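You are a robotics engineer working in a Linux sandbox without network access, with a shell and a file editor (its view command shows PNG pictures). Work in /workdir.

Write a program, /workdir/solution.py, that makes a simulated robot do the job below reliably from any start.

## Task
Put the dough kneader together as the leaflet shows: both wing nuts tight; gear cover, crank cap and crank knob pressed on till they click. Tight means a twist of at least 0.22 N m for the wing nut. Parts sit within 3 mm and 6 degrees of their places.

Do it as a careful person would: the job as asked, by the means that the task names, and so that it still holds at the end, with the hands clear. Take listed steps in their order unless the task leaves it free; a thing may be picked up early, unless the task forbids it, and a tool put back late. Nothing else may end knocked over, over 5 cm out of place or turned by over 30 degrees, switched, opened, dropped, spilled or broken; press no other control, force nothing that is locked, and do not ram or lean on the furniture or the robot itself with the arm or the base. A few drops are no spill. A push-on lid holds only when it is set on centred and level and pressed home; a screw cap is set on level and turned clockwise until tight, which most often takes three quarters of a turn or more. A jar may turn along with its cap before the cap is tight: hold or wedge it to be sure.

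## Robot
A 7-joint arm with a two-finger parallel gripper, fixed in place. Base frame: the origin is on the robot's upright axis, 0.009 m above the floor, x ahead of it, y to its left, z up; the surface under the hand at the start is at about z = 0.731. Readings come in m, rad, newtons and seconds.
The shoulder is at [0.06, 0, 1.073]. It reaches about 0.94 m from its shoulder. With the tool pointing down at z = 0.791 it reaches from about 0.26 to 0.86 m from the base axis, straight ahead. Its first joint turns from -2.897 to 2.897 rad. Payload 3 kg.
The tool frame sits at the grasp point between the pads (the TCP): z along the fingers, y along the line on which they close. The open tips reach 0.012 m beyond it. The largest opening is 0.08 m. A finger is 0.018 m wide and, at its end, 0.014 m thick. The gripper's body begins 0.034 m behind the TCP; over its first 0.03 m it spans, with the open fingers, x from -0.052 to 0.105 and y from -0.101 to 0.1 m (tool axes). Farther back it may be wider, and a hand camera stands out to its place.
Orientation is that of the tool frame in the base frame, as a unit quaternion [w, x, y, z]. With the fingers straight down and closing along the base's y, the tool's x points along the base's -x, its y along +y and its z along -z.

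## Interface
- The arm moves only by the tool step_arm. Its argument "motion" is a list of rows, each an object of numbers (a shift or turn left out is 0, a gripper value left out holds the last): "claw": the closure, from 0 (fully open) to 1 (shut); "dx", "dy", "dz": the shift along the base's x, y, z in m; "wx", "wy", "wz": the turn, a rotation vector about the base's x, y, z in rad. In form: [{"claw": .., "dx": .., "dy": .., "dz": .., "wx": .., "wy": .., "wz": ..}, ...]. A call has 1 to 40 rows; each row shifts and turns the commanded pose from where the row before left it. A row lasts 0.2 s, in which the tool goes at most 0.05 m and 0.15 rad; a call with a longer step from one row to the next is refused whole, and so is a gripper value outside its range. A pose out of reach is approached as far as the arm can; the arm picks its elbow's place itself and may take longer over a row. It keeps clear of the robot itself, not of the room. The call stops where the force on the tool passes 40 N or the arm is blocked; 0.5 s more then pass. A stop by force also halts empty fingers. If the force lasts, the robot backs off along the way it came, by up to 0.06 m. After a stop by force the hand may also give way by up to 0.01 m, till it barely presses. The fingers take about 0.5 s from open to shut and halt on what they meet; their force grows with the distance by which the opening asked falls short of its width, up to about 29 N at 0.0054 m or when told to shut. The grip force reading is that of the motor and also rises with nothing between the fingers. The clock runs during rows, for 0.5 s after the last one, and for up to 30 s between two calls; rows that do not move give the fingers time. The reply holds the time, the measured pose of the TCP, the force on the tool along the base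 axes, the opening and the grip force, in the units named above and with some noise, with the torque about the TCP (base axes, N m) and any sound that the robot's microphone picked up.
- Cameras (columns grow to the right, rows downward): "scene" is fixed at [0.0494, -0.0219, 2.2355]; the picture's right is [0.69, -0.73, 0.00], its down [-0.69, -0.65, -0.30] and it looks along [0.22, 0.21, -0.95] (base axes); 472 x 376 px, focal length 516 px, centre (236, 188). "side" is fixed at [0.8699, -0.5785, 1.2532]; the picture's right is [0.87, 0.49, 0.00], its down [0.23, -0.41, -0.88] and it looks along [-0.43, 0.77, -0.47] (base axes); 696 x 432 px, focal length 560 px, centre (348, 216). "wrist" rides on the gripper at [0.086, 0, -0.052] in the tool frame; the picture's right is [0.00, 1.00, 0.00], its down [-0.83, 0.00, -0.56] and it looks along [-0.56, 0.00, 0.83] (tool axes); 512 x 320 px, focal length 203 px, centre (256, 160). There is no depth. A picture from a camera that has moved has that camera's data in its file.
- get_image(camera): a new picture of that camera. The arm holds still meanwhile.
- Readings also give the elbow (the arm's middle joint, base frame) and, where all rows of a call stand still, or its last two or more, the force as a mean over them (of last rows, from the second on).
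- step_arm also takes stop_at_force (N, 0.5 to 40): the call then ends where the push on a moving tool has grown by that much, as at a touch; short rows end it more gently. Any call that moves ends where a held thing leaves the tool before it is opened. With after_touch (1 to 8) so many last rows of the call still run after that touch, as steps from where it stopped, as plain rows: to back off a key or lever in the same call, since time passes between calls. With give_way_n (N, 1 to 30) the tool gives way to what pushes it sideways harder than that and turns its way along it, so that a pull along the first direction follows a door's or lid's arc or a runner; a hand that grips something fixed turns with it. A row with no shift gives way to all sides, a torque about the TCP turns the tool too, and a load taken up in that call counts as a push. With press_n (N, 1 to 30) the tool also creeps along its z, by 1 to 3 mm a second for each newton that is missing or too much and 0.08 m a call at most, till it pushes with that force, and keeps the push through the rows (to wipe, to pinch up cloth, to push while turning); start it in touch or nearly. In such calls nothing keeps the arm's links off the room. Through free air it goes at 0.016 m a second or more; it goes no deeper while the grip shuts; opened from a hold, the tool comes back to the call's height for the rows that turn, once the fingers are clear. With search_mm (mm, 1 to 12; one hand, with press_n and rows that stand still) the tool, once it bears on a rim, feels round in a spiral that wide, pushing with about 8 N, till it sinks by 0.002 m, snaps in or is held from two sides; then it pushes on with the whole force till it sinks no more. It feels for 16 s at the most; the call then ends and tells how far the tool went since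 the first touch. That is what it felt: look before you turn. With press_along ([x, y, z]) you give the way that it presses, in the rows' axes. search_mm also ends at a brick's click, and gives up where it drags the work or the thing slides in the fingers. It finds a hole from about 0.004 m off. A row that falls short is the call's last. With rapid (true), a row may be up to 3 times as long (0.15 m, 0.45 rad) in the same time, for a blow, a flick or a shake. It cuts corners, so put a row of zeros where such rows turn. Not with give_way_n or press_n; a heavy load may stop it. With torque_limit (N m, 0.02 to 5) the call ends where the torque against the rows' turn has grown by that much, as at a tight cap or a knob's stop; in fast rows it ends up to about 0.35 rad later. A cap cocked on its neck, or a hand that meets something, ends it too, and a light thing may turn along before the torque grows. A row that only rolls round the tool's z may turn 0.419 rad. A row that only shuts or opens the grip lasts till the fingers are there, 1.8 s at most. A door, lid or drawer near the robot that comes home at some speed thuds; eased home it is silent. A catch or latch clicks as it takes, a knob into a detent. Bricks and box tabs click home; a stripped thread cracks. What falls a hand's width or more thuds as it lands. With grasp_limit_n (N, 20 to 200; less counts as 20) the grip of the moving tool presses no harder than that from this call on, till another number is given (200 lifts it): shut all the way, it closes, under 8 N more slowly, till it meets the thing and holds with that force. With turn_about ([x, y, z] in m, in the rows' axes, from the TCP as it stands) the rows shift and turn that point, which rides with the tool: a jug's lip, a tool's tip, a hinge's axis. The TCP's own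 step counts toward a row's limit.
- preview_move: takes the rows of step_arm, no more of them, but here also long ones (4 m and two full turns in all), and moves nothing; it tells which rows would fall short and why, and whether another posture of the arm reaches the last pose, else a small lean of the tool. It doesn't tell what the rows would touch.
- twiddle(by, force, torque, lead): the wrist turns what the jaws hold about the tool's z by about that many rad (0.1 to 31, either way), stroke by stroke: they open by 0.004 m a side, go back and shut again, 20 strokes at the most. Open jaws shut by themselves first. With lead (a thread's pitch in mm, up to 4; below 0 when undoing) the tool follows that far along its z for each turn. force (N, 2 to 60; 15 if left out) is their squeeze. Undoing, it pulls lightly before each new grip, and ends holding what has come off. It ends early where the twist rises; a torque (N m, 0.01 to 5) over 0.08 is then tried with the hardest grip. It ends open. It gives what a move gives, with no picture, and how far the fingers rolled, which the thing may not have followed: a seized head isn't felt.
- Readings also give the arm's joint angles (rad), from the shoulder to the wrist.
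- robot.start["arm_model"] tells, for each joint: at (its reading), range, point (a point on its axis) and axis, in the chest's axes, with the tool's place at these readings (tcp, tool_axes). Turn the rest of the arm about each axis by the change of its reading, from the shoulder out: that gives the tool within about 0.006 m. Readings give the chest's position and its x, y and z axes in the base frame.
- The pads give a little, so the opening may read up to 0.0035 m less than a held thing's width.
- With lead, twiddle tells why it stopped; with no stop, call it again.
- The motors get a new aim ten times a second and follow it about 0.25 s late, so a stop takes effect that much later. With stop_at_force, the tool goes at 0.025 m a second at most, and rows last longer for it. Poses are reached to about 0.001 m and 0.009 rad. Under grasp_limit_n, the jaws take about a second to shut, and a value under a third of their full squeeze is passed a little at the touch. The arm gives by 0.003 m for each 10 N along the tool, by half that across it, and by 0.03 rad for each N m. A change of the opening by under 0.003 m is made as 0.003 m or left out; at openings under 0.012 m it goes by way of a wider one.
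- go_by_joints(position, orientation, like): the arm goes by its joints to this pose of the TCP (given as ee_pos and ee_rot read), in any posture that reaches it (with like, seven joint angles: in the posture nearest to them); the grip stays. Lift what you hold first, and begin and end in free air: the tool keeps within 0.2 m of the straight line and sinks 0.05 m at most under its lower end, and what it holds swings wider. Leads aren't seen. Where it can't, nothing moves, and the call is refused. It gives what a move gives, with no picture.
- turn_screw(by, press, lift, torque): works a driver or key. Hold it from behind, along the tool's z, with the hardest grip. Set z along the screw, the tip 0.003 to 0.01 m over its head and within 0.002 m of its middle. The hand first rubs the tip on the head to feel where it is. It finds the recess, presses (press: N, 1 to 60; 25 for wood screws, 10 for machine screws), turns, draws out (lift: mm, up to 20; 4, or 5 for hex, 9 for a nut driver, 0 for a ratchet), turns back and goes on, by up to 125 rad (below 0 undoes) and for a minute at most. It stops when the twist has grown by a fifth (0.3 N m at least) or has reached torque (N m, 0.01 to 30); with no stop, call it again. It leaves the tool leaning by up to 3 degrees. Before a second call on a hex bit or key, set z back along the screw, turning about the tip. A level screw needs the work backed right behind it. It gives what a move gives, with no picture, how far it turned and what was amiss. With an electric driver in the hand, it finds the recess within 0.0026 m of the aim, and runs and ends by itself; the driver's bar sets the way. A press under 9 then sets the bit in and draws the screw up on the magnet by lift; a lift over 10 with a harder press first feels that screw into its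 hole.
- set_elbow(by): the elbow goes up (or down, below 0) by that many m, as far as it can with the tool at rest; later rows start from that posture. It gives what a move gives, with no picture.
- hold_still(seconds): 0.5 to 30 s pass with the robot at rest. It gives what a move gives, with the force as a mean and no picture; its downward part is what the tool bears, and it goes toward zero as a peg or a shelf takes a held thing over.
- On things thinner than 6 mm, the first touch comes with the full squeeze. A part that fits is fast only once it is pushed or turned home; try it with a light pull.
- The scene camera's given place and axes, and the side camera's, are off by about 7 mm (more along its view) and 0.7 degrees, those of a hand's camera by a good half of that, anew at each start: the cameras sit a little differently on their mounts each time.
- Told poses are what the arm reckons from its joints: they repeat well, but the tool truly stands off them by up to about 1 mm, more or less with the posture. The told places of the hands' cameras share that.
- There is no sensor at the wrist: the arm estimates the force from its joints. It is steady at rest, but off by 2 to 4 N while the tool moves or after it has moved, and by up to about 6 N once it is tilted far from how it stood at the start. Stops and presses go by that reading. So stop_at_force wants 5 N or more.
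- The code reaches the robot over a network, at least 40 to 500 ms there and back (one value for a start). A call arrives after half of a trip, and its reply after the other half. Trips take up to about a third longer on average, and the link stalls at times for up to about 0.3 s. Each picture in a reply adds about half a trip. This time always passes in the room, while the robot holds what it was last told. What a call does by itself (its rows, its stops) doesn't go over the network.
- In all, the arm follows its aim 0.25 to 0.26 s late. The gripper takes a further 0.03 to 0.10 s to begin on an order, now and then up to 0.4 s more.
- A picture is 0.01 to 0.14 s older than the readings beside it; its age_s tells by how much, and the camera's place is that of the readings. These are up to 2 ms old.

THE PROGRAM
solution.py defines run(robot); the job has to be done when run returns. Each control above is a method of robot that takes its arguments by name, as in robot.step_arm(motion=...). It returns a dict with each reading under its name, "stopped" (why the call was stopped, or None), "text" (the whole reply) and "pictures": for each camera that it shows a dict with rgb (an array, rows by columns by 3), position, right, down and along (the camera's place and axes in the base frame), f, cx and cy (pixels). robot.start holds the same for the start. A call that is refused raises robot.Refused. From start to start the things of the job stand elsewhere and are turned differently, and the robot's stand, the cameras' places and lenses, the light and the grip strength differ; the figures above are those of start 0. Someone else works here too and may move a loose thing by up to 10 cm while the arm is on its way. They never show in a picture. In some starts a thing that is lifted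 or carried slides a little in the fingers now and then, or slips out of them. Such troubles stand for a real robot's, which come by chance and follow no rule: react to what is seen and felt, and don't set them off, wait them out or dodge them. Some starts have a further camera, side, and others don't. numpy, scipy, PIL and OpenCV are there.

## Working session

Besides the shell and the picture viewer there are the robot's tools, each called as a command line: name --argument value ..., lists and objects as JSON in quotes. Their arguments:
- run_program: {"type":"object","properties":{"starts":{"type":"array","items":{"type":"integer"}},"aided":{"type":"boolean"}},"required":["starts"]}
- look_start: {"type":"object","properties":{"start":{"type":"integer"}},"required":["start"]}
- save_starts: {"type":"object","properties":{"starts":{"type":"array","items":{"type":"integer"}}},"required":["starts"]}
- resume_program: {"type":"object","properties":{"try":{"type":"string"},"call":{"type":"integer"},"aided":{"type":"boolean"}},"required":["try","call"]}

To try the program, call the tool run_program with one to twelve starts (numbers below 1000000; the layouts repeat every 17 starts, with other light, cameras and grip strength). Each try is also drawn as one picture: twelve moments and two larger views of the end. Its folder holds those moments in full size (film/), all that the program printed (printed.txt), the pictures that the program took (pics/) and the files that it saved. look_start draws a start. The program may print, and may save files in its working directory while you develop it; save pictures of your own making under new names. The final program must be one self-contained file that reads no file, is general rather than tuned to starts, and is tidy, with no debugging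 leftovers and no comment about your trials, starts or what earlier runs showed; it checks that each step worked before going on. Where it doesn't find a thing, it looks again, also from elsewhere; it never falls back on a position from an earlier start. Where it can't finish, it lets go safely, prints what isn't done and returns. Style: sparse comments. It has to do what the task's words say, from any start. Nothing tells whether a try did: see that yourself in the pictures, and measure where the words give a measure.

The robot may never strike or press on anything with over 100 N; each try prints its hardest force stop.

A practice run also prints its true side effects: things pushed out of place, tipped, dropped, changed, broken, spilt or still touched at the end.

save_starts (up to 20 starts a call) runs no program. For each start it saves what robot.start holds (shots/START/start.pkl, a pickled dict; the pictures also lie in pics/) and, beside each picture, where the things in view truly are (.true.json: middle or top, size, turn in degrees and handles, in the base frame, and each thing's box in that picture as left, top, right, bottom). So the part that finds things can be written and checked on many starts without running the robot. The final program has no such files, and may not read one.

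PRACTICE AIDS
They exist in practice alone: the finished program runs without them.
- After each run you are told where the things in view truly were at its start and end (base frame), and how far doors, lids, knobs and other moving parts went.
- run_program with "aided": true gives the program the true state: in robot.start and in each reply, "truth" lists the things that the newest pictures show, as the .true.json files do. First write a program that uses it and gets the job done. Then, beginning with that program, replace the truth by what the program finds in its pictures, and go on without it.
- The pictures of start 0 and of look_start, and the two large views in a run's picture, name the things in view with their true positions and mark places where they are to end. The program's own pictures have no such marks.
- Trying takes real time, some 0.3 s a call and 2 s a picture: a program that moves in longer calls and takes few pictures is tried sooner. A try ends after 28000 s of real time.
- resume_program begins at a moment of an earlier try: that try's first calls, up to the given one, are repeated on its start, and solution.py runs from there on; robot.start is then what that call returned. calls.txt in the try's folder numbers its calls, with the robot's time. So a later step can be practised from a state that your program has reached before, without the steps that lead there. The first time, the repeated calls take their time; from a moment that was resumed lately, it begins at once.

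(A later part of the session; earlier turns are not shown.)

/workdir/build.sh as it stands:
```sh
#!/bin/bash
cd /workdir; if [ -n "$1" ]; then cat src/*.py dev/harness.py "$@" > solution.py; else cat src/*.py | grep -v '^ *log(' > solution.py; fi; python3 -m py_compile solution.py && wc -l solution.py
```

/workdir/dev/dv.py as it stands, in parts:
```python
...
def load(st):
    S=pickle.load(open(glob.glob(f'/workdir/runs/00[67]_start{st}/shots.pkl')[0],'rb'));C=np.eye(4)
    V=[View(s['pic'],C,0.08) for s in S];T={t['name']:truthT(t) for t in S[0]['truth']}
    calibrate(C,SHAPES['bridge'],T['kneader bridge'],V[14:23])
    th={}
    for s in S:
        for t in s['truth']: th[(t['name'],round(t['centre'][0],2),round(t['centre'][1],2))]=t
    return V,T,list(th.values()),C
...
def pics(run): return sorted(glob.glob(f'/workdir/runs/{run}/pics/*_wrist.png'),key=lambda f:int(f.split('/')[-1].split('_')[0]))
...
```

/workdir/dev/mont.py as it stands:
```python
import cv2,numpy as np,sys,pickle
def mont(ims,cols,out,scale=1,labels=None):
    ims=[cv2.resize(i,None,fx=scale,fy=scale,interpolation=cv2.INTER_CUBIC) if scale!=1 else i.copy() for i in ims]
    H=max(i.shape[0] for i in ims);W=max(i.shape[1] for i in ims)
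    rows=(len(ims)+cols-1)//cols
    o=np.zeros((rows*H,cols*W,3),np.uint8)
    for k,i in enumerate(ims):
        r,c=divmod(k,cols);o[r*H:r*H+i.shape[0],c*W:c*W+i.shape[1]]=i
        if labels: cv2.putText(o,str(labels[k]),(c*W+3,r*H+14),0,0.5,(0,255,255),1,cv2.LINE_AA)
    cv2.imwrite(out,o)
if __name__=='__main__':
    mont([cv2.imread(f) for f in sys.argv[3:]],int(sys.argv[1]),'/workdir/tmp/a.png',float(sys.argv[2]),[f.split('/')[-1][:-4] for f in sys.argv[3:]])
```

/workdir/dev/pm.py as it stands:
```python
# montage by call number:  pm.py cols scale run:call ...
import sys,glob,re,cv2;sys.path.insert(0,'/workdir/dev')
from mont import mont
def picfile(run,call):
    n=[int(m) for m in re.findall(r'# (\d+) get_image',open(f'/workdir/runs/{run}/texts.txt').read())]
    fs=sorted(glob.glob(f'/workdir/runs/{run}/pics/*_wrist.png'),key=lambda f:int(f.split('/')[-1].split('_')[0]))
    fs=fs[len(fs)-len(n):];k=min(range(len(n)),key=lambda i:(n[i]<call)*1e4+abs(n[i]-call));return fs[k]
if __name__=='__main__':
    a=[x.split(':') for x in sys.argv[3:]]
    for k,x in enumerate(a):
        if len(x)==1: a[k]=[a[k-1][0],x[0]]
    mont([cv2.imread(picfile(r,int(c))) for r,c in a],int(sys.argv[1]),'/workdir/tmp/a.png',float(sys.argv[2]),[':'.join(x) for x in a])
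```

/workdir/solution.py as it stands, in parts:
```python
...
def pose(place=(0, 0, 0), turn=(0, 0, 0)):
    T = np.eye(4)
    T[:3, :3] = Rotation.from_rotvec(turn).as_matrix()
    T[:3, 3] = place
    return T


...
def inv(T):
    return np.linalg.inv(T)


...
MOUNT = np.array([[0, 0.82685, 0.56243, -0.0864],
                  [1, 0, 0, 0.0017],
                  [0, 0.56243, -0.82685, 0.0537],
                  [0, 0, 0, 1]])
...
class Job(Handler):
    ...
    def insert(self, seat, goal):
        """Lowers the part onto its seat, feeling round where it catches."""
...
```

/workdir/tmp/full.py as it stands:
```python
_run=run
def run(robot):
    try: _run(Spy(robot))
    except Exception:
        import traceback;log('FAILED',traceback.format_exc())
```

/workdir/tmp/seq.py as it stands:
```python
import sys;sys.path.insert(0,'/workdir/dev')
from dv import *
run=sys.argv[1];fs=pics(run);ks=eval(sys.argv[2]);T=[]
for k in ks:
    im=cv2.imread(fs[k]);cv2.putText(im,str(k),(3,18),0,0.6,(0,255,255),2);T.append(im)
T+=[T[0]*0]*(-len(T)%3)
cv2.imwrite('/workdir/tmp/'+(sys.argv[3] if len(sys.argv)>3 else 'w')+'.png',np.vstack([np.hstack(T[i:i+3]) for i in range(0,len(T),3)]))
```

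run_program --starts '[149,150,151,152,153,154,155,156,157,158,159,160]'

```text
start 149: the program ran to its end; ended at 2820 s after 1184 calls; force stops 0; side effects: none; picture: runs/059_start149/film.png
truly, at the start (base frame, m): kneader base middle [0.418, 0.505, 0.809], turned -34.0 degrees; kneader bowl middle [0.116, 0.786, 0.791], turned 43.0 degrees; drive shaft middle [0.239, 0.606, 0.811], turned -34.0 degrees; dough blade middle [0.192, 0.46, 0.766], turned -10.0 degrees; pillar sleeve middle [0.31, 0.714, 0.798], turned -34.0 degrees; pillar sleeve middle [0.274, 0.66, 0.798], turned -34.0 degrees; kneader bridge middle [0.737, 0.281, 0.772], turned 56.0 degrees; post washer middle [0.511, 0.275, 0.754], turned -34.0 degrees; post washer middle [0.557, 0.245, 0.754], turned -34.0 degrees; brass bush middle [0.674, 0.312, 0.754], turned -34.0 degrees; large gear middle [0.729, 0.402, 0.755], turned -116.0 degrees; steel pinion middle [0.769, 0.536, 0.766], turned 71.0 degrees; kneader crank middle [0.634, 0.25, 0.759], turned -124.0 degrees; breaker rod middle [0.124, 0.55, 0.786], turned -34.0 degrees; water dripper middle [0.424, 0.338, 0.76], turned 71.0 degrees; wing nut middle [0.286, 0.436, 0.747], turned 84.0 degrees
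truly, at the end (base frame, m): kneader base middle [0.418, 0.505, 0.809], turned -34.0 degrees; kneader bowl middle [0.419, 0.506, 0.803], turned 9.0 degrees; drive shaft middle [0.418, 0.506, 0.833], turned -90.0 degrees; dough blade middle [0.423, 0.497, 0.797], turned -33.0 degrees; pillar sleeve middle [0.318, 0.571, 0.81], turned -20.0 degrees; pillar sleeve middle [0.518, 0.439, 0.81], turned -9.0 degrees; kneader bridge middle [0.418, 0.505, 0.877], turned -34.0 degrees; post washer middle [0.318, 0.572, 0.871], turned 63.0 degrees; post washer middle [0.518, 0.438, 0.871], turned 68.0 degrees; brass bush middle [0.418, 0.506, 0.871], turned -20.0 degrees; large gear middle [0.418, 0.506, 0.888], turned 147.0 degrees; steel pinion middle [0.446, 0.486, 0.899], turned 147.0 degrees; kneader crank middle [0.472, 0.469, 0.919], turned -33.0 degrees; breaker rod middle [0.371, 0.536, 0.846], turned -18.0 degrees; water dripper middle [0.482, 0.464, 0.877], turned 151.0 degrees; wing nut middle [0.318, 0.571, 0.881], turned 154.0 degrees
Setback: the pinion has moved.
The kneader is put together.

start 150: the program ran to its end; ended at 2161 s after 1026 calls; force stops 0; side effects: none; picture: runs/059_start150/film.png
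truly, at the start (base frame, m): kneader base middle [0.242, 0.408, 0.809], turned -30.0 degrees; kneader bowl middle [-0.01, 0.661, 0.791], turned -32.0 degrees; drive shaft middle [0.07, 0.524, 0.811], turned -32.0 degrees; dough blade middle [-0.183, 0.519, 0.771], turned -140.0 degrees; pillar sleeve middle [0.138, 0.634, 0.798], turned -32.0 degrees; pillar sleeve middle [0.104, 0.579, 0.798], turned -32.0 degrees; kneader bridge middle [0.578, 0.214, 0.772], turned 58.0 degrees; post washer middle [0.352, 0.201, 0.755], turned -32.0 degrees; post washer middle [0.399, 0.172, 0.755], turned -32.0 degrees; brass bush middle [0.513, 0.243, 0.754], turned -32.0 degrees; large gear middle [0.662, 0.187, 0.747], turned 59.0 degrees; steel pinion middle [0.458, 0.158, 0.774], turned -122.0 degrees; kneader crank middle [0.469, 0.341, 0.759], turned -32.0 degrees; breaker rod middle [-0.043, 0.465, 0.786], turned -32.0 degrees; water dripper middle [0.102, 0.306, 0.76], turned -74.0 degrees; wing nut middle [0.228, 0.265, 0.747], turned 139.0 degrees
truly, at the end (base frame, m): kneader base middle [0.242, 0.407, 0.809], turned -30.0 degrees; kneader bowl middle [0.243, 0.408, 0.803], turned -142.0 degrees; drive shaft middle [0.242, 0.407, 0.833], turned -33.0 degrees; dough blade middle [0.232, 0.408, 0.797], turned -153.0 degrees; pillar sleeve middle [0.346, 0.347, 0.81], turned -29.0 degrees; pillar sleeve middle [0.138, 0.466, 0.81], turned -27.0 degrees; kneader bridge middle [0.242, 0.407, 0.877], turned -30.0 degrees; post washer middle [0.138, 0.467, 0.871], turned 53.0 degrees; post washer middle [0.346, 0.347, 0.871], turned 74.0 degrees; brass bush middle [0.242, 0.407, 0.871], turned -24.0 degrees; large gear middle [0.242, 0.407, 0.888], turned 150.0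 degrees; steel pinion middle [0.271, 0.39, 0.899], turned -29.0 degrees; kneader crank middle [0.298, 0.374, 0.919], turned -29.0 degrees; breaker rod middle [0.193, 0.435, 0.846], turned -26.0 degrees; water dripper middle [0.308, 0.37, 0.877], turned 19.0 degrees; wing nut middle [0.138, 0.467, 0.881], turned 166.0 degrees
Setback: the part slipped out of the fingers.
Setback: the gear has moved.
The kneader is put together.

start 151: the program ran to its end; ended at 2740 s after 1325 calls; force stops 0; side effects: none; picture: runs/059_start151/film.png
truly, at the start (base frame, m): kneader base middle [0.486, -0.056, 0.806], turned -93.0 degrees; kneader bowl middle [0.582, 0.389, 0.787], turned 120.0 degrees; drive shaft middle [0.482, 0.149, 0.808], turned -93.0 degrees; dough blade middle [0.391, 0.31, 0.768], turned -93.0 degrees; pillar sleeve middle [0.612, 0.142, 0.795], turned -93.0 degrees; pillar sleeve middle [0.547, 0.146, 0.795], turned -93.0 degrees; kneader bridge middle [0.454, -0.445, 0.769], turned -3.0 degrees; post washer middle [0.334, -0.253, 0.751], turned -93.0 degrees; post washer middle [0.331, -0.308, 0.751], turned -93.0 degrees; brass bush middle [0.448, -0.375, 0.751], turned -93.0 degrees; large gear middle [0.697, -0.375, 0.744], turned 111.0 degrees; steel pinion middle [0.512, -0.252, 0.771], turned 83.0 degrees; kneader crank middle [0.345, 0.0, 0.748], turned 26.0 degrees; breaker rod middle [0.376, 0.22, 0.783], turned -93.0 degrees; water dripper middle [0.315, 0.116, 0.757], turned 106.0 degrees; wing nut middle [0.319, -0.073, 0.744], turned 158.0 degrees
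truly, at the end (base frame, m): kneader base middle [0.485, -0.056, 0.806], turned -93.0 degrees; kneader bowl middle [0.486, -0.057, 0.8], turned 172.0 degrees; drive shaft middle [0.486, -0.056, 0.83], turned -156.0 degrees; dough blade middle [0.481, -0.065, 0.794], turned -93.0 degrees; pillar sleeve middle [0.492, 0.063, 0.807], turned -75.0 degrees; pillar sleeve middle [0.479, -0.176, 0.807], turned -68.0 degrees; kneader bridge middle [0.485, -0.056, 0.874], turned -93.0 degrees; post washer middle [0.492, 0.064, 0.868], turned 169.0 degrees; post washer middle [0.478, -0.176, 0.868], turned 166.0 degrees; brass bush middle [0.485, -0.055, 0.868], turned -104.0 degrees; large gear middle [0.486, -0.056, 0.885], turned 86.0 degrees; steel pinion middle [0.483, -0.089, 0.896], turned 87.0 degrees; kneader crank middle [0.481, -0.121, 0.916], turned -93.0 degrees; breaker rod middle [0.487, 0.0, 0.843], turned -83.0 degrees; water dripper middle [0.481, -0.131, 0.874], turned -48.0 degrees; wing nut middle [0.479, -0.176, 0.878], turned 96.0 degrees
Setback: the arm was stopped on its way.
Setback: the arm was stopped on its way.
Setback: the arm was stopped on its way.
Setback: the arm was stopped on its way.
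Setback: the arm was stopped on its way.
Setback: the arm was stopped on its way.
Setback: the fingers missed the part.
Setback: the part slipped out of the fingers.
Setback: the part slipped out of the fingers.
Setback: the part slipped out of the fingers.
The kneader is put together.

start 152: the program ran to its end; ended at 1933 s after 979 calls; force stops 0; side effects: none; picture: runs/059_start152/film.png
truly, at the start (base frame, m): kneader base middle [0.359, -0.315, 0.807], turned -120.0 degrees; kneader bowl middle [0.598, 0.007, 0.789], turned 45.0 degrees; drive shaft middle [0.466, -0.135, 0.809], turned -121.0 degrees; dough blade middle [0.45, 0.138, 0.766], turned 110.0 degrees; pillar sleeve middle [0.577, -0.202, 0.796], turned -121.0 degrees; pillar sleeve middle [0.521, -0.168, 0.796], turned -121.0 degrees; kneader bridge middle [0.163, -0.647, 0.77], turned -31.0 degrees; post washer middle [0.147, -0.421, 0.752], turned -121.0 degrees; post washer middle [0.118, -0.468, 0.752], turned -121.0 degrees; brass bush middle [0.19, -0.582, 0.751], turned -121.0 degrees; large gear middle [0.415, -0.687, 0.744], turned 59.0 degrees; steel pinion middle [0.106, -0.76, 0.764], turned 164.0 degrees; kneader crank middle [0.288, -0.536, 0.757], turned -121.0 degrees; breaker rod middle [0.405, -0.022, 0.784], turned -121.0 degrees; water dripper middle [0.194, -0.233, 0.758], turned -146.0 degrees; wing nut middle [0.227, -0.298, 0.745], turned -139.0 degrees
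truly, at the end (base frame, m): kneader base middle [0.358, -0.315, 0.807], turned -120.0 degrees; kneader bowl middle [0.358, -0.315, 0.801], turned -91.0 degrees; drive shaft middle [0.358, -0.315, 0.831], turned -179.0 degrees; dough blade middle [0.368, -0.32, 0.795], turned 1.0 degrees; pillar sleeve middle [0.299, -0.418, 0.808], turned -109.0 degrees; pillar sleeve middle [0.418, -0.21, 0.808], turned -95.0 degrees; kneader bridge middle [0.359, -0.314, 0.875], turned -120.0 degrees; brass bush middle [0.359, -0.315, 0.868], turned -117.0 degrees; large gear middle [0.359, -0.314, 0.885], turned 61.0 degrees; steel pinion middle [0.343, -0.343, 0.897], turned -120.0 degrees; kneader crank middle [0.328, -0.371, 0.916], turned -120.0 degrees; breaker rod middle [0.387, -0.266, 0.844], turned -97.0 degrees; water dripper middle [0.322, -0.38, 0.875], turned 141.0 degrees; wing nut middle [0.299, -0.419, 0.879], turned -112.0 degrees; wing nut middle [0.418, -0.21, 0.879], turned 71.0 degrees; gear cover middle [0.354, -0.323, 0.884], turned -120.0 degrees
The kneader is put together.

start 153: the program ran to its end; ended at 2525 s after 1234 calls; force stops 0; side effects: none; picture: runs/059_start153/film.png
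truly, at the start (base frame, m): kneader base middle [0.422, 0.288, 0.814], turned -45.0 degrees; kneader bowl middle [0.219, 0.653, 0.796], turned 132.0 degrees; drive shaft middle [0.285, 0.436, 0.816], turned -49.0 degrees; dough blade middle [0.028, 0.505, 0.775], turned 132.0 degrees; pillar sleeve middle [0.384, 0.521, 0.803], turned -49.0 degrees; pillar sleeve middle [0.335, 0.479, 0.803], turned -49.0 degrees; kneader bridge middle [0.677, -0.012, 0.777], turned 41.0 degrees; post washer middle [0.458, 0.044, 0.759], turned -49.0 degrees; post washer middle [0.494, 0.002, 0.759], turned -49.0 degrees; brass bush middle [0.624, 0.035, 0.758], turned -49.0 degrees; large gear middle [0.84, 0.206, 0.751], turned -123.0 degrees; steel pinion middle [0.587, 0.143, 0.779], turned -78.0 degrees; kneader crank middle [0.355, 0.117, 0.756], turned 136.0 degrees; breaker rod middle [0.16, 0.414, 0.791], turned -49.0 degrees; water dripper middle [0.105, 0.458, 0.773], turned 4.0 degrees; wing nut middle [0.498, -0.075, 0.754], turned 22.0 degrees
truly, at the end (base frame, m): kneader base middle [0.42, 0.287, 0.814], turned -45.0 degrees; kneader bowl middle [0.419, 0.287, 0.808], turned 133.0 degrees; drive shaft middle [0.419, 0.287, 0.838], turned -107.0 degrees; dough blade middle [0.427, 0.295, 0.801], turned 74.0 degrees; pillar sleeve middle [0.505, 0.202, 0.815], turned -30.0 degrees; pillar sleeve middle [0.335, 0.372, 0.815], turned -25.0 degrees; kneader bridge middle [0.42, 0.287, 0.882], turned -45.0 degrees; post washer middle [0.335, 0.372, 0.876], turned 27.0 degrees; post washer middle [0.505, 0.202, 0.876], turned 46.0 degrees; brass bush middle [0.42, 0.287, 0.875], turned -106.0 degrees; large gear middle [0.419, 0.287, 0.892], turned -46.0 degrees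; steel pinion middle [0.444, 0.263, 0.904], turned -44.0 degrees; kneader crank middle [0.466, 0.24, 0.923], turned -44.0 degrees; breaker rod middle [0.381, 0.326, 0.851], turned -23.0 degrees; water dripper middle [0.473, 0.234, 0.882], turned 40.0 degrees; wing nut middle [0.335, 0.372, 0.886], turned 143.0 degrees
Setback: the fingers missed the part.
Setback: the part slipped out of the fingers.
The kneader is put together.

start 154: the program ran to its end; ended at 1992 s after 960 calls; force stops 0; side effects: none; picture: runs/059_start154/film.png
truly, at the start (base frame, m): kneader base middle [0.467, 0.201, 0.816], turned -58.0 degrees; kneader bowl middle [0.338, 0.583, 0.798], turned -82.0 degrees; drive shaft middle [0.357, 0.37, 0.818], turned -60.0 degrees; dough blade middle [0.14, 0.511, 0.775], turned 70.0 degrees; pillar sleeve middle [0.469, 0.435, 0.805], turned -60.0 degrees; pillar sleeve middle [0.413, 0.403, 0.805], turned -60.0 degrees; kneader bridge middle [0.661, -0.142, 0.779], turned 30.0 degrees; post washer middle [0.456, -0.047, 0.761], turned -60.0 degrees; post washer middle [0.483, -0.095, 0.761], turned -60.0 degrees; brass bush middle [0.617, -0.086, 0.76], turned -60.0 degrees; large gear middle [0.834, 0.057, 0.753], turned 147.0 degrees; steel pinion middle [0.655, -0.005, 0.781], turned 17.0 degrees; kneader crank middle [0.401, -0.002, 0.758], turned 66.0 degrees; breaker rod middle [0.229, 0.37, 0.793], turned -60.0 degrees; water dripper middle [0.297, 0.206, 0.767], turned -156.0 degrees; wing nut middle [0.368, 0.079, 0.754], turned 139.0 degrees
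truly, at the end (base frame, m): kneader base middle [0.466, 0.2, 0.816], turned -57.0 degrees; kneader bowl middle [0.467, 0.201, 0.81], turned -123.0 degrees; drive shaft middle [0.466, 0.201, 0.84], turned -120.0 degrees; dough blade middle [0.475, 0.206, 0.803], turned 60.0 degrees; pillar sleeve middle [0.531, 0.099, 0.817], turned -60.0 degrees; pillar sleeve middle [0.402, 0.301, 0.817], turned -27.0 degrees; kneader bridge middle [0.466, 0.2, 0.884], turned -57.0 degrees; brass bush middle [0.466, 0.201, 0.877], turned -68.0 degrees; large gear middle [0.466, 0.201, 0.894], turned 122.0 degrees; steel pinion middle [0.484, 0.172, 0.906], turned 123.0 degrees; kneader crank middle [0.501, 0.146, 0.925], turned -57.0 degrees; breaker rod middle [0.436, 0.248, 0.853], turned -47.0 degrees; water dripper middle [0.506, 0.137, 0.884], turned -59.0 degrees; wing nut middle [0.531, 0.099, 0.888], turned -51.0 degrees; wing nut middle [0.401, 0.302, 0.888], turned -48.0 degrees; gear cover middle [0.471, 0.191, 0.893], turned -57.0 degrees
The kneader is put together.

start 155: the program ran to its end; ended at 1369 s after 567 calls; force stops 0; side effects: none; picture: runs/059_start155/film.png
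truly, at the start (base frame, m): kneader base middle [0.403, 0.407, 0.817], turned -40.0 degrees; kneader bowl middle [0.128, 0.721, 0.799], turned 144.0 degrees; drive shaft middle [0.241, 0.529, 0.819], turned -39.0 degrees; dough blade middle [-0.003, 0.589, 0.779], turned 158.0 degrees; pillar sleeve middle [0.323, 0.63, 0.806], turned -39.0 degrees; pillar sleeve middle [0.282, 0.579, 0.806], turned -39.0 degrees; kneader bridge middle [0.705, 0.157, 0.78], turned 51.0 degrees; post washer middle [0.48, 0.173, 0.762], turned -39.0 degrees; post washer middle [0.522, 0.138, 0.762], turned -39.0 degrees; brass bush middle [0.645, 0.193, 0.762], turned -39.0 degrees; large gear middle [0.726, 0.301, 0.763], turned -39.0 degrees; steel pinion middle [0.804, 0.372, 0.774], turned -171.0 degrees; kneader crank middle [0.417, 0.206, 0.759], turned 46.0 degrees; breaker rod middle [0.121, 0.485, 0.794], turned -39.0 degrees; water dripper middle [0.099, 0.421, 0.768], turned 68.0 degrees; wing nut middle [0.24, 0.375, 0.755], turned -35.0 degrees
truly, at the end (base frame, m): kneader base middle [0.403, 0.407, 0.817], turned -40.0 degrees; kneader bowl middle [0.404, 0.443, 0.816], turned 141.0 degrees; drive shaft middle [0.356, 0.423, 0.841], turned -167.0 degrees; dough blade middle [0.384, 0.428, 0.824], turned 9.0 degrees; pillar sleeve middle [0.323, 0.63, 0.806], turned -39.0 degrees; pillar sleeve middle [0.282, 0.579, 0.806], turned -39.0 degrees; kneader bridge middle [0.705, 0.157, 0.78], turned 51.0 degrees; post washer middle [0.522, 0.138, 0.762], turned -39.0 degrees; brass bush middle [0.645, 0.193, 0.762], turned -39.0 degrees; large gear middle [0.726, 0.301, 0.763], turned -39.0 degrees; steel pinion middle [0.588, 0.508, 0.774], turned -90.0 degrees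; kneader crank middle [0.417, 0.206, 0.759], turned 46.0 degrees; breaker rod middle [0.121, 0.485, 0.794], turned -39.0 degrees; water dripper middle [0.099, 0.421, 0.768], turned 68.0 degrees; wing nut middle [0.479, 0.601, 0.755], turned -90.0 degrees; wing nut middle [0.438, 0.123, 0.755], turned -19.0 degrees
Setback: the bowl does not sit right.
Setback: the bowl does not sit right.
Setback: the bowl does not sit right.
Setback: the bowl does not sit right.
Setback: the bowl does not sit right.
Setback: the blade does not sit right.
Stopped: the blade is nowhere to be seen.
Not fitted: blade, sleeve, sleeve, bridge, washer, washer, nut, nut, bush, gear, pinion, cover, dripper, rod, crank, knob, cap

start 156: the program ran to its end; ended at 2072 s after 992 calls; force stops 0; side effects: none; picture: runs/059_start156/film.png
truly, at the start (base frame, m): kneader base middle [0.439, 0.463, 0.812], turned -48.0 degrees; kneader bowl middle [0.269, 0.769, 0.794], turned -50.0 degrees; drive shaft middle [0.302, 0.614, 0.814], turned -50.0 degrees; dough blade middle [0.11, 0.7, 0.774], turned -16.0 degrees; pillar sleeve middle [0.401, 0.697, 0.801], turned -50.0 degrees; pillar sleeve middle [0.352, 0.656, 0.801], turned -50.0 degrees; kneader bridge middle [0.69, 0.162, 0.775], turned 40.0 degrees; post washer middle [0.472, 0.22, 0.757], turned -50.0 degrees; post washer middle [0.507, 0.178, 0.757], turned -50.0 degrees; brass bush middle [0.638, 0.209, 0.757], turned -50.0 degrees; large gear middle [0.675, 0.281, 0.758], turned 173.0 degrees; steel pinion middle [0.528, 0.084, 0.769], turned -70.0 degrees; kneader crank middle [0.361, 0.339, 0.754], turned -38.0 degrees; breaker rod middle [0.176, 0.592, 0.789], turned -50.0 degrees; water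 dripper middle [0.236, 0.463, 0.763], turned 23.0 degrees; wing nut middle [0.303, 0.406, 0.75], turned 58.0 degrees
truly, at the end (base frame, m): kneader base middle [0.438, 0.462, 0.812], turned -47.0 degrees; kneader bowl middle [0.439, 0.463, 0.806], turned -69.0 degrees; drive shaft middle [0.438, 0.464, 0.836], turned -48.0 degrees; dough blade middle [0.441, 0.454, 0.8], turned -49.0 degrees; pillar sleeve middle [0.357, 0.551, 0.813], turned -41.0 degrees; pillar sleeve middle [0.519, 0.373, 0.813], turned -27.0 degrees; kneader bridge middle [0.438, 0.463, 0.88], turned -48.0 degrees; post washer middle [0.357, 0.551, 0.874], turned 41.0 degrees; post washer middle [0.519, 0.374, 0.874], turned -142.0 degrees; brass bush middle [0.438, 0.463, 0.874], turned -35.0 degrees; large gear middle [0.438, 0.464, 0.891], turned 132.0 degrees; steel pinion middle [0.46, 0.438, 0.902], turned -47.0 degrees; kneader crank middle [0.482, 0.415, 0.922], turned -46.0 degrees; breaker rod middle [0.4, 0.505, 0.849], turned -22.0 degrees; water dripper middle [0.489, 0.407, 0.88], turned 101.0 degrees; wing nut middle [0.357, 0.551, 0.884], turned 139.0 degrees
The kneader is put together.

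start 157: the program ran to its end; ended at 2009 s after 1066 calls; force stops 0; side effects: none; picture: runs/059_start157/film.png
truly, at the start (base frame, m): kneader base middle [0.506, 0.173, 0.805], turned -59.0 degrees; kneader bowl middle [0.349, 0.558, 0.787], turned -122.0 degrees; drive shaft middle [0.382, 0.343, 0.806], turned -57.0 degrees; dough blade middle [0.227, 0.413, 0.766], turned -141.0 degrees; pillar sleeve middle [0.491, 0.414, 0.794], turned -57.0 degrees; pillar sleeve middle [0.436, 0.379, 0.794], turned -57.0 degrees; kneader bridge middle [0.71, -0.153, 0.768], turned 33.0 degrees; post washer middle [0.5, -0.069, 0.75], turned -57.0 degrees; post washer middle [0.53, -0.115, 0.75], turned -57.0 degrees; brass bush middle [0.664, -0.099, 0.749], turned -57.0 degrees; large gear middle [0.559, -0.06, 0.75], turned 55.0 degrees; steel pinion middle [0.428, -0.032, 0.762], turned -106.0 degrees; kneader crank middle [0.665, 0.008, 0.755], turned -57.0 degrees; breaker rod middle [0.254, 0.338, 0.782], turned -57.0 degrees; water dripper middle [0.38, 0.075, 0.755], turned 105.0 degrees; wing nut middle [0.623, -0.13, 0.75], turned -19.0 degrees
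truly, at the end (base frame, m): kneader base middle [0.506, 0.173, 0.805], turned -59.0 degrees; kneader bowl middle [0.507, 0.174, 0.799], turned -173.0 degrees; drive shaft middle [0.507, 0.174, 0.828], turned -119.0 degrees; dough blade middle [0.498, 0.179, 0.792], turned 179.0 degrees; pillar sleeve middle [0.567, 0.069, 0.806], turned -47.0 degrees; pillar sleeve middle [0.446, 0.277, 0.806], turned -49.0 degrees; kneader bridge middle [0.507, 0.174, 0.873], turned -59.0 degrees; brass bush middle [0.507, 0.174, 0.866], turned -71.0 degrees; large gear middle [0.507, 0.174, 0.883], turned 121.0 degrees; steel pinion middle [0.523, 0.145, 0.895], turned 121.0 degrees; kneader crank middle [0.539, 0.118, 0.914], turned -59.0 degrees; breaker rod middle [0.478, 0.223, 0.842], turned -41.0 degrees; water dripper middle [0.545, 0.108, 0.872], turned -176.0 degrees; wing nut middle [0.445, 0.276, 0.877], turned 126.0 degrees; wing nut middle [0.567, 0.07, 0.877], turned 128.0 degrees; gear cover middle [0.512, 0.165, 0.882], turned -60.0 degrees
Setback: the part slipped out of the fingers.
Setback: the part slipped out of the fingers.
The kneader is put together.

start 158: the program ran to its end; ended at 1853 s after 962 calls; force stops 0; side effects: none; picture: runs/059_start158/film.png
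truly, at the start (base frame, m): kneader base middle [0.38, 0.414, 0.81], turned -32.0 degrees; kneader bowl middle [0.118, 0.646, 0.792], turned -32.0 degrees; drive shaft middle [0.198, 0.509, 0.811], turned -32.0 degrees; dough blade middle [-0.02, 0.497, 0.771], turned -117.0 degrees; pillar sleeve middle [0.266, 0.619, 0.799], turned -32.0 degrees; pillar sleeve middle [0.232, 0.564, 0.799], turned -32.0 degrees; kneader bridge middle [0.707, 0.2, 0.773], turned 58.0 degrees; post washer middle [0.481, 0.187, 0.755], turned -32.0 degrees; post washer middle [0.528, 0.158, 0.755], turned -32.0 degrees; brass bush middle [0.642, 0.229, 0.754], turned -32.0 degrees; large gear middle [0.8, 0.427, 0.747], turned 179.0 degrees; steel pinion middle [0.611, 0.156, 0.775], turned 136.0 degrees; kneader crank middle [0.61, 0.331, 0.76], turned 148.0 degrees; breaker rod middle [0.085, 0.449, 0.787], turned -32.0 degrees; water dripper middle [0.217, 0.372, 0.76], turned 156.0 degrees; wing nut middle [0.412, 0.23, 0.747], turned 108.0 degrees
truly, at the end (base frame, m): kneader base middle [0.38, 0.413, 0.81], turned -32.0 degrees; kneader bowl middle [0.381, 0.414, 0.804], turned -64.0 degrees; drive shaft middle [0.381, 0.413, 0.833], turned -92.0 degrees; dough blade middle [0.37, 0.414, 0.797], turned -153.0 degrees; pillar sleeve middle [0.482, 0.35, 0.811], turned -33.0 degrees; pillar sleeve middle [0.278, 0.477, 0.811], turned -7.0 degrees; kneader bridge middle [0.38, 0.414, 0.878], turned -32.0 degrees; post washer middle [0.278, 0.477, 0.872], turned 49.0 degrees; post washer middle [0.482, 0.35, 0.872], turned 49.0 degrees; brass bush middle [0.381, 0.414, 0.871], turned 30.0 degrees; large gear middle [0.381, 0.413, 0.888], turned -33.0 degrees; steel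 pinion middle [0.409, 0.396, 0.9], turned 148.0 degrees; kneader crank middle [0.435, 0.379, 0.919], turned -31.0 degrees; breaker rod middle [0.333, 0.443, 0.847], turned -9.0 degrees; water dripper middle [0.445, 0.374, 0.877], turned -102.0 degrees; wing nut middle [0.278, 0.477, 0.882], turned 160.0 degrees
The kneader is put together.

start 159: the program ran to its end; ended at 2155 s after 1040 calls; force stops 0; side effects: none; picture: runs/059_start159/film.png
truly, at the start (base frame, m): kneader base middle [0.523, 0.383, 0.814], turned -55.0 degrees; kneader bowl middle [0.381, 0.764, 0.796], turned -132.0 degrees; drive shaft middle [0.42, 0.547, 0.815], turned -56.0 degrees; dough blade middle [0.188, 0.694, 0.772], turned 59.0 degrees; pillar sleeve middle [0.528, 0.619, 0.803], turned -56.0 degrees; pillar sleeve middle [0.474, 0.583, 0.803], turned -56.0 degrees; kneader bridge middle [0.754, 0.055, 0.777], turned 34.0 degrees; post washer middle [0.543, 0.137, 0.759], turned -56.0 degrees; post washer middle [0.574, 0.091, 0.759], turned -56.0 degrees; brass bush middle [0.707, 0.107, 0.758], turned -56.0 degrees; large gear middle [0.904, 0.219, 0.751], turned 140.0 degrees; steel pinion middle [0.758, 0.148, 0.779], turned -56.0 degrees; kneader crank middle [0.448, 0.233, 0.756], turned 163.0 degrees; breaker rod middle [0.293, 0.541, 0.791], turned -56.0 degrees; water dripper middle [0.379, 0.352, 0.764], turned 151.0 degrees; wing nut middle [0.813, -0.046, 0.751], turned 173.0 degrees
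truly, at the end (base frame, m): kneader base middle [0.523, 0.383, 0.814], turned -55.0 degrees; kneader bowl middle [0.524, 0.384, 0.808], turned -165.0 degrees; drive shaft middle [0.523, 0.384, 0.837], turned -55.0 degrees; dough blade middle [0.532, 0.39, 0.801], turned 64.0 degrees; pillar sleeve middle [0.591, 0.285, 0.815], turned -63.0 degrees; pillar sleeve middle [0.454, 0.482, 0.815], turned -25.0 degrees; kneader bridge middle [0.523, 0.384, 0.882], turned -55.0 degrees; post washer middle [0.454, 0.482, 0.876], turned -165.0 degrees; post washer middle [0.592, 0.285, 0.876], turned 34.0 degrees; brass bush middle [0.523, 0.385, 0.875], turned -140.0 degrees; large gear middle [0.523, 0.385, 0.892], turned -55.0 degrees; steel pinion middle [0.542, 0.356, 0.904], turned -55.0 degrees; kneader crank middle [0.56, 0.331, 0.923], turned -55.0 degrees; breaker rod middle [0.491, 0.431, 0.851], turned -46.0 degrees; water dripper middle [0.567, 0.322, 0.881], turned -110.0 degrees; wing nut middle [0.592, 0.285, 0.886], turned -45.0 degrees
Setback: the part slipped out of the fingers.
The kneader is put together.

start 160: the program ran to its end; ended at 1973 s after 1006 calls; force stops 0; side effects: none; picture: runs/059_start160/film.png
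truly, at the start (base frame, m): kneader base middle [0.429, -0.207, 0.81], turned -102.0 degrees; kneader bowl middle [0.598, 0.164, 0.792], turned 67.0 degrees; drive shaft middle [0.47, -0.007, 0.811], turned -103.0 degrees; dough blade middle [0.382, 0.185, 0.771], turned 13.0 degrees; pillar sleeve middle [0.597, -0.036, 0.799], turned -103.0 degrees; pillar sleeve middle [0.533, -0.021, 0.799], turned -103.0 degrees; kneader bridge middle [0.341, -0.588, 0.773], turned -13.0 degrees; post washer middle [0.256, -0.378, 0.755], turned -103.0 degrees; post washer middle [0.244, -0.432, 0.755], turned -103.0 degrees; brass bush middle [0.347, -0.517, 0.754], turned -103.0 degrees; large gear middle [0.48, -0.543, 0.755], turned -103.0 degrees; steel pinion middle [0.635, -0.558, 0.767], turned 69.0 degrees; kneader crank middle [0.61, -0.612, 0.752], turned -12.0 degrees; breaker rod middle [0.378, 0.081, 0.787], turned -103.0 degrees; water dripper middle [0.292, 0.037, 0.76], turned 174.0 degrees; wing nut middle [0.28, -0.169, 0.748], turned -178.0 degrees
truly, at the end (base frame, m): kneader base middle [0.429, -0.207, 0.81], turned -102.0 degrees; kneader bowl middle [0.428, -0.207, 0.804], turned -79.0 degrees; drive shaft middle [0.429, -0.207, 0.834], turned -162.0 degrees; dough blade middle [0.422, -0.215, 0.798], turned -102.0 degrees; pillar sleeve middle [0.403, -0.325, 0.811], turned 168.0 degrees; pillar sleeve middle [0.455, -0.09, 0.811], turned -90.0 degrees; kneader bridge middle [0.429, -0.207, 0.878], turned -102.0 degrees; post washer middle [0.455, -0.09, 0.872], turned 163.0 degrees; post washer middle [0.404, -0.325, 0.872], turned -13.0 degrees; brass bush middle [0.43, -0.207, 0.872], turned -27.0 degrees; large gear middle [0.43, -0.207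, 0.889], turned -102.0 degrees; steel pinion middle [0.422, -0.24, 0.9], turned 77.0 degrees; kneader crank middle [0.415, -0.27, 0.919], turned -102.0 degrees; breaker rod middle [0.442, -0.153, 0.847], turned -74.0 degrees; water dripper middle [0.413, -0.281, 0.877], turned 72.0 degrees; wing nut middle [0.454, -0.09, 0.882], turned -97.0 degrees
The kneader is put together.
```

```bash
cd /workdir; cp solution.py bak/solution_059.py; ls runs/059_start155/pics | wc -l; python3 - <<'E'
import sys;sys.path.insert(0,'dev')
from dv import *
fs=pics('059_start155')
for k,f in enumerate(fs[:150]):
    v=json.load(open(f[:-4]+'.json'));axes=np.c_[v["right"], v["down"], v["along"]]
    H=pose(v["position"], Rotation.from_matrix(axes).as_rotvec())@inv(MOUNT)
    if k>28 and k<125: print(k,H[:3,3].round(2),end='; ')
E
```

```text
446
29 [0.12 0.48 0.86]; 30 [0.12 0.49 0.86]; 31 [0.13 0.48 0.86]; 32 [0.78 0.36 0.83]; 33 [0.78 0.36 0.83]; 34 [0.78 0.36 0.83]; 35 [0.24 0.37 0.84]; 36 [0.24 0.38 0.81]; 37 [0.24 0.37 0.83]; 38 [0.24 0.38 0.78]; 39 [0.24 0.38 0.81]; 40 [0.78 0.36 0.84]; 41 [0.78 0.36 0.84]; 42 [0.78 0.36 0.84]; 43 [0.8  0.36 0.82]; 44 [0.81 0.37 0.83]; 45 [0.4  0.4  0.89]; 46 [0.4  0.41 0.89]; 47 [0.4  0.4  0.89]; 48 [0.13 0.72 0.87]; 49 [0.13 0.72 0.87]; 50 [0.13 0.72 0.87]; 51 [0.08 0.65 0.86]; 52 [0.08 0.66 0.88]; 53 [0.32 0.41 0.87]; 54 [0.41 0.4  0.89]; 55 [0.4  0.41 1.01]; 56 [0.4 0.4 1. ]; 57 [0.32 0.39 0.87]; 58 [0.33 0.39 0.84]; 59 [0.33 0.39 0.84]; 60 [0.4  0.4  0.88]; 61 [0.4  0.41 0.89]; 62 [0.41 0.4  0.89]; 63 [0.4  0.41 0.89]; 64 [0.4  0.41 0.89]; 65 [0.4  0.4  0.89]; 66 [0.4  0.4  0.89]; 67 [0.4  0.41 0.89]; 68 [0.41 0.4  0.89]; 69 [0.32 0.4  0.87]; 70 [0.32 0.4  0.9 ]; 71 [0.32 0.4  0.87]; 72 [0.32 0.4  0.85]; 73 [0.32 0.4  0.84]; 74 [0.4  0.41 0.89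]; 75 [0.4  0.41 0.89]; 76 [0.4  0.4  0.89]; 77 [0.4  0.4  0.89]; 78 [0.4  0.41 0.89]; 79 [0.4  0.41 0.89]; 80 [0.4  0.41 0.89]; 81 [0.4  0.41 0.89]; 82 [0.4  0.41 0.89]; 83 [0.32 0.4  0.87]; 84 [0.32 0.4  0.9 ]; 85 [0.32 0.4  0.87]; 86 [0.32 0.4  0.85]; 87 [0.32 0.4  0.84]; 88 [0.4  0.4  0.89]; 89 [0.4  0.41 0.89]; 90 [0.4  0.4  0.89]; 91 [0.4  0.4  0.89]; 92 [0.4  0.41 0.89]; 93 [0.4  0.41 0.89]; 94 [0.4  0.41 0.89]; 95 [0.4  0.41 0.89]; 96 [0.4  0.41 0.89]; 97 [0.32 0.4  0.87]; 98 [0.32 0.4  0.9 ]; 99 [0.32 0.4  0.87]; 100 [0.32 0.4  0.85]; 101 [0.32 0.4  0.84]; 102 [0.4  0.41 0.89]; 103 [0.4  0.41 0.89]; 104 [0.4  0.4  0.89]; 105 [0.4  0.4  0.89]; 106 [0.4  0.41 0.89]; 107 [0.4  0.41 0.89]; 108 [0.4  0.41 0.89]; 109 [0.4  0.41 0.89]; 110 [0.4  0.41 0.89]; 111 [0.32 0.4  0.87]; 112 [0.32 0.4  0.9 ]; 113 [0.32 0.4  0.87]; 114 [0.4  0.41 0.89]; 115 [0.4  0.41 1.01]; 116 [0.4  0.4  1.01]; 117 [0.32 0.4  0.87]; 118 [0.32 0.4  0.85]; 119 [0.32 0.4  0.84]; 120 [0.41 0.4  0.89]; 121 [0.4  0.41 0.89]; 122 [0.4  0.4  0.89]; 123 [0.4  0.4  0.89]; 124 [0.4  0.41 0.89]; 
```

View /workdir/runs/059_start155/film.png

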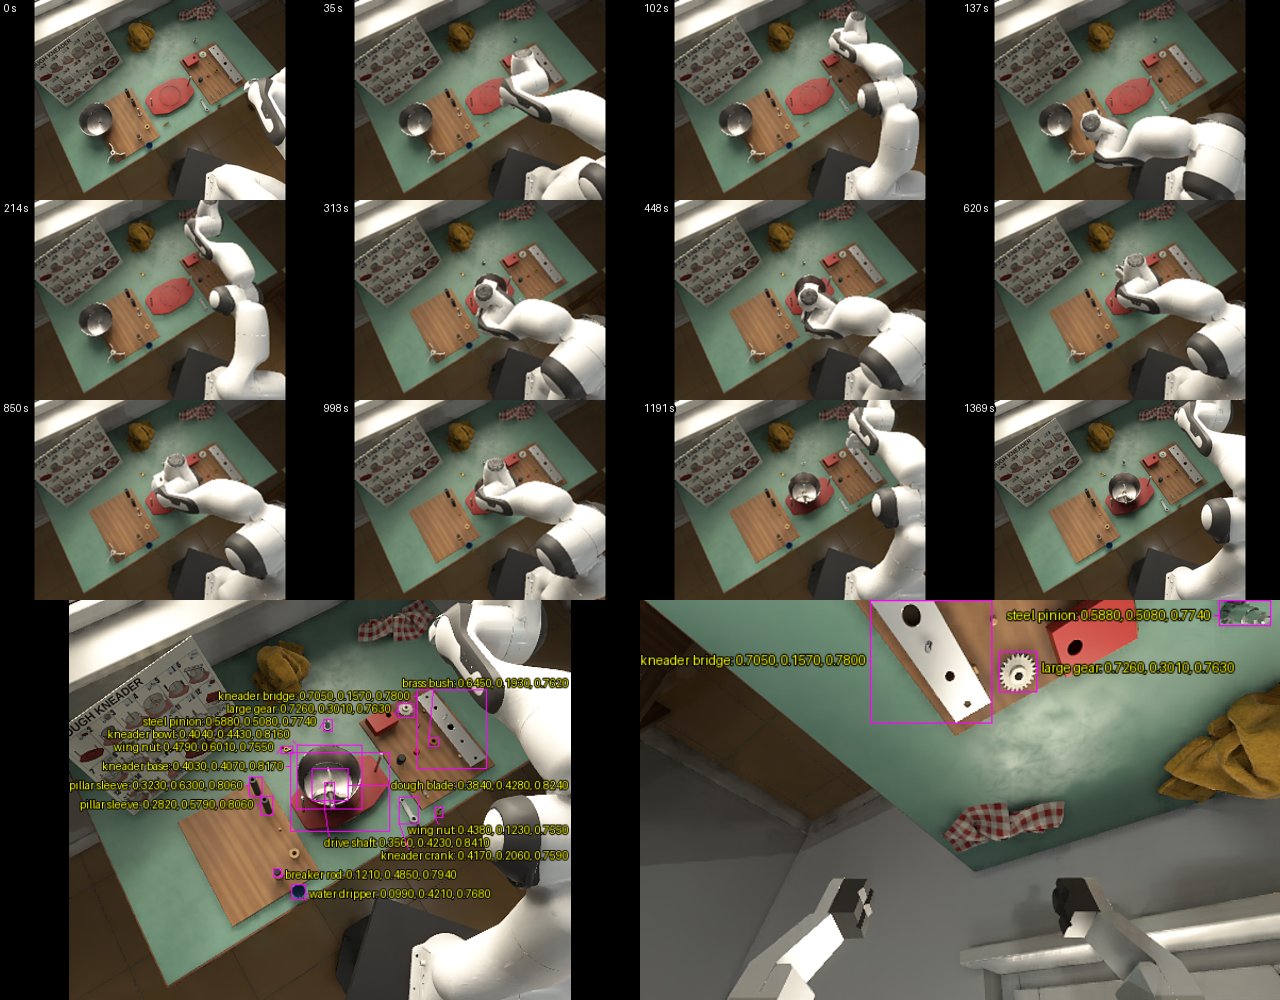

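```bash
cd /workdir; ./build.sh tmp/full.py; python3 tmp/seq.py 059_start155 "[52,59,60,61,62,73]"
```

```text
2180 solution.py
```

run_program --starts '[155,151]'

```text
start 155: the program ran to its end; ended at 2035 s after 804 calls; force stops 0; side effects: none; picture: runs/060_start155/film.png
truly, at the start (base frame, m): kneader base middle [0.403, 0.407, 0.817], turned -40.0 degrees; kneader bowl middle [0.128, 0.721, 0.799], turned 144.0 degrees; drive shaft middle [0.241, 0.529, 0.819], turned -39.0 degrees; dough blade middle [-0.003, 0.589, 0.779], turned 158.0 degrees; pillar sleeve middle [0.323, 0.63, 0.806], turned -39.0 degrees; pillar sleeve middle [0.282, 0.579, 0.806], turned -39.0 degrees; kneader bridge middle [0.705, 0.157, 0.78], turned 51.0 degrees; post washer middle [0.48, 0.173, 0.762], turned -39.0 degrees; post washer middle [0.522, 0.138, 0.762], turned -39.0 degrees; brass bush middle [0.645, 0.193, 0.762], turned -39.0 degrees; large gear middle [0.726, 0.301, 0.763], turned -39.0 degrees; steel pinion middle [0.804, 0.372, 0.774], turned -171.0 degrees; kneader crank middle [0.417, 0.206, 0.759], turned 46.0 degrees; breaker rod middle [0.121, 0.485, 0.794], turned -39.0 degrees; water dripper middle [0.099, 0.421, 0.768], turned 68.0 degrees; wing nut middle [0.24, 0.375, 0.755], turned -35.0 degrees
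truly, at the end (base frame, m): kneader base middle [0.403, 0.406, 0.817], turned -40.0 degrees; kneader bowl middle [0.404, 0.406, 0.811], turned 106.0 degrees; drive shaft middle [0.412, 0.392, 0.812], turned 175.0 degrees; dough blade middle [0.417, 0.387, 0.82], turned -6.0 degrees; pillar sleeve middle [0.323, 0.63, 0.806], turned -39.0 degrees; pillar sleeve middle [0.282, 0.579, 0.806], turned -39.0 degrees; kneader bridge middle [0.705, 0.157, 0.78], turned 51.0 degrees; post washer middle [0.522, 0.138, 0.762], turned -39.0 degrees; brass bush middle [0.645, 0.193, 0.762], turned -39.0 degrees; large gear middle [0.726, 0.301, 0.763], turned -39.0 degrees; steel pinion middle [0.588, 0.508, 0.774], turned -90.0 degrees; kneader crank middle [0.417, 0.206, 0.759], turned 46.0 degrees; breaker rod middle [0.121, 0.485, 0.794], turned -39.0 degrees; water dripper middle [0.099, 0.421, 0.768], turned 68.0 degrees; wing nut middle [0.479, 0.601, 0.755], turned -90.0 degrees; wing nut middle [0.438, 0.123, 0.755], turned -19.0 degrees
Setback: the bowl does not sit right.
Setback: the bowl does not sit right.
Setback: the bowl does not sit right.
Setback: the bowl does not sit right.
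Setback: the bowl does not sit right.
Setback: the bowl does not sit right.
Setback: the bowl does not sit right.
Setback: the bowl does not sit right.
Setback: the blade does not sit right.
Setback: the blade can't be taken as it lies.
Stopped: the blade is nowhere to be seen.
Not fitted: blade, sleeve, sleeve, bridge, washer, washer, nut, nut, bush, gear, pinion, cover, dripper, rod, crank, knob, cap

start 151: the program ran to its end; ended at 1855 s after 944 calls; force stops 0; side effects: none; picture: runs/060_start151/film.png
truly, at the start (base frame, m): kneader base middle [0.486, -0.056, 0.806], turned -93.0 degrees; kneader bowl middle [0.582, 0.389, 0.787], turned 120.0 degrees; drive shaft middle [0.482, 0.149, 0.808], turned -93.0 degrees; dough blade middle [0.391, 0.31, 0.768], turned -93.0 degrees; pillar sleeve middle [0.612, 0.142, 0.795], turned -93.0 degrees; pillar sleeve middle [0.547, 0.146, 0.795], turned -93.0 degrees; kneader bridge middle [0.454, -0.445, 0.769], turned -3.0 degrees; post washer middle [0.334, -0.253, 0.751], turned -93.0 degrees; post washer middle [0.331, -0.308, 0.751], turned -93.0 degrees; brass bush middle [0.448, -0.375, 0.751], turned -93.0 degrees; large gear middle [0.697, -0.375, 0.744], turned 111.0 degrees; steel pinion middle [0.512, -0.252, 0.771], turned 83.0 degrees; kneader crank middle [0.345, 0.0, 0.748], turned 26.0 degrees; breaker rod middle [0.376, 0.22, 0.783], turned -93.0 degrees; water dripper middle [0.315, 0.116, 0.757], turned 106.0 degrees; wing nut middle [0.319, -0.073, 0.744], turned 158.0 degrees
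truly, at the end (base frame, m): kneader base middle [0.485, -0.056, 0.806], turned -93.0 degrees; kneader bowl middle [0.485, -0.055, 0.8], turned 175.0 degrees; drive shaft middle [0.485, -0.055, 0.83], turned -156.0 degrees; dough blade middle [0.479, -0.064, 0.794], turned -95.0 degrees; pillar sleeve middle [0.492, 0.063, 0.807], turned -80.0 degrees; pillar sleeve middle [0.479, -0.176, 0.807], turned -68.0 degrees; kneader bridge middle [0.485, -0.056, 0.874], turned -93.0 degrees; post washer middle [0.492, 0.064, 0.868], turned 4.0 degrees; post washer middle [0.479, -0.176, 0.868], turned -5.0 degrees; brass bush middle [0.486, -0.055, 0.868], turned -101.0 degrees; large gear middle [0.485, -0.055, 0.885], turned 86.0 degrees; steel pinion middle [0.483, -0.089, 0.896], turned 87.0 degrees; kneader crank middle [0.481, -0.12, 0.916], turned -92.0 degrees; breaker rod middle [0.489, 0.0, 0.843], turned -74.0 degrees; water dripper middle [0.482, -0.131, 0.874], turned -46.0 degrees; wing nut middle [0.478, -0.176, 0.878], turned -82.0 degrees
The kneader is put together.
```

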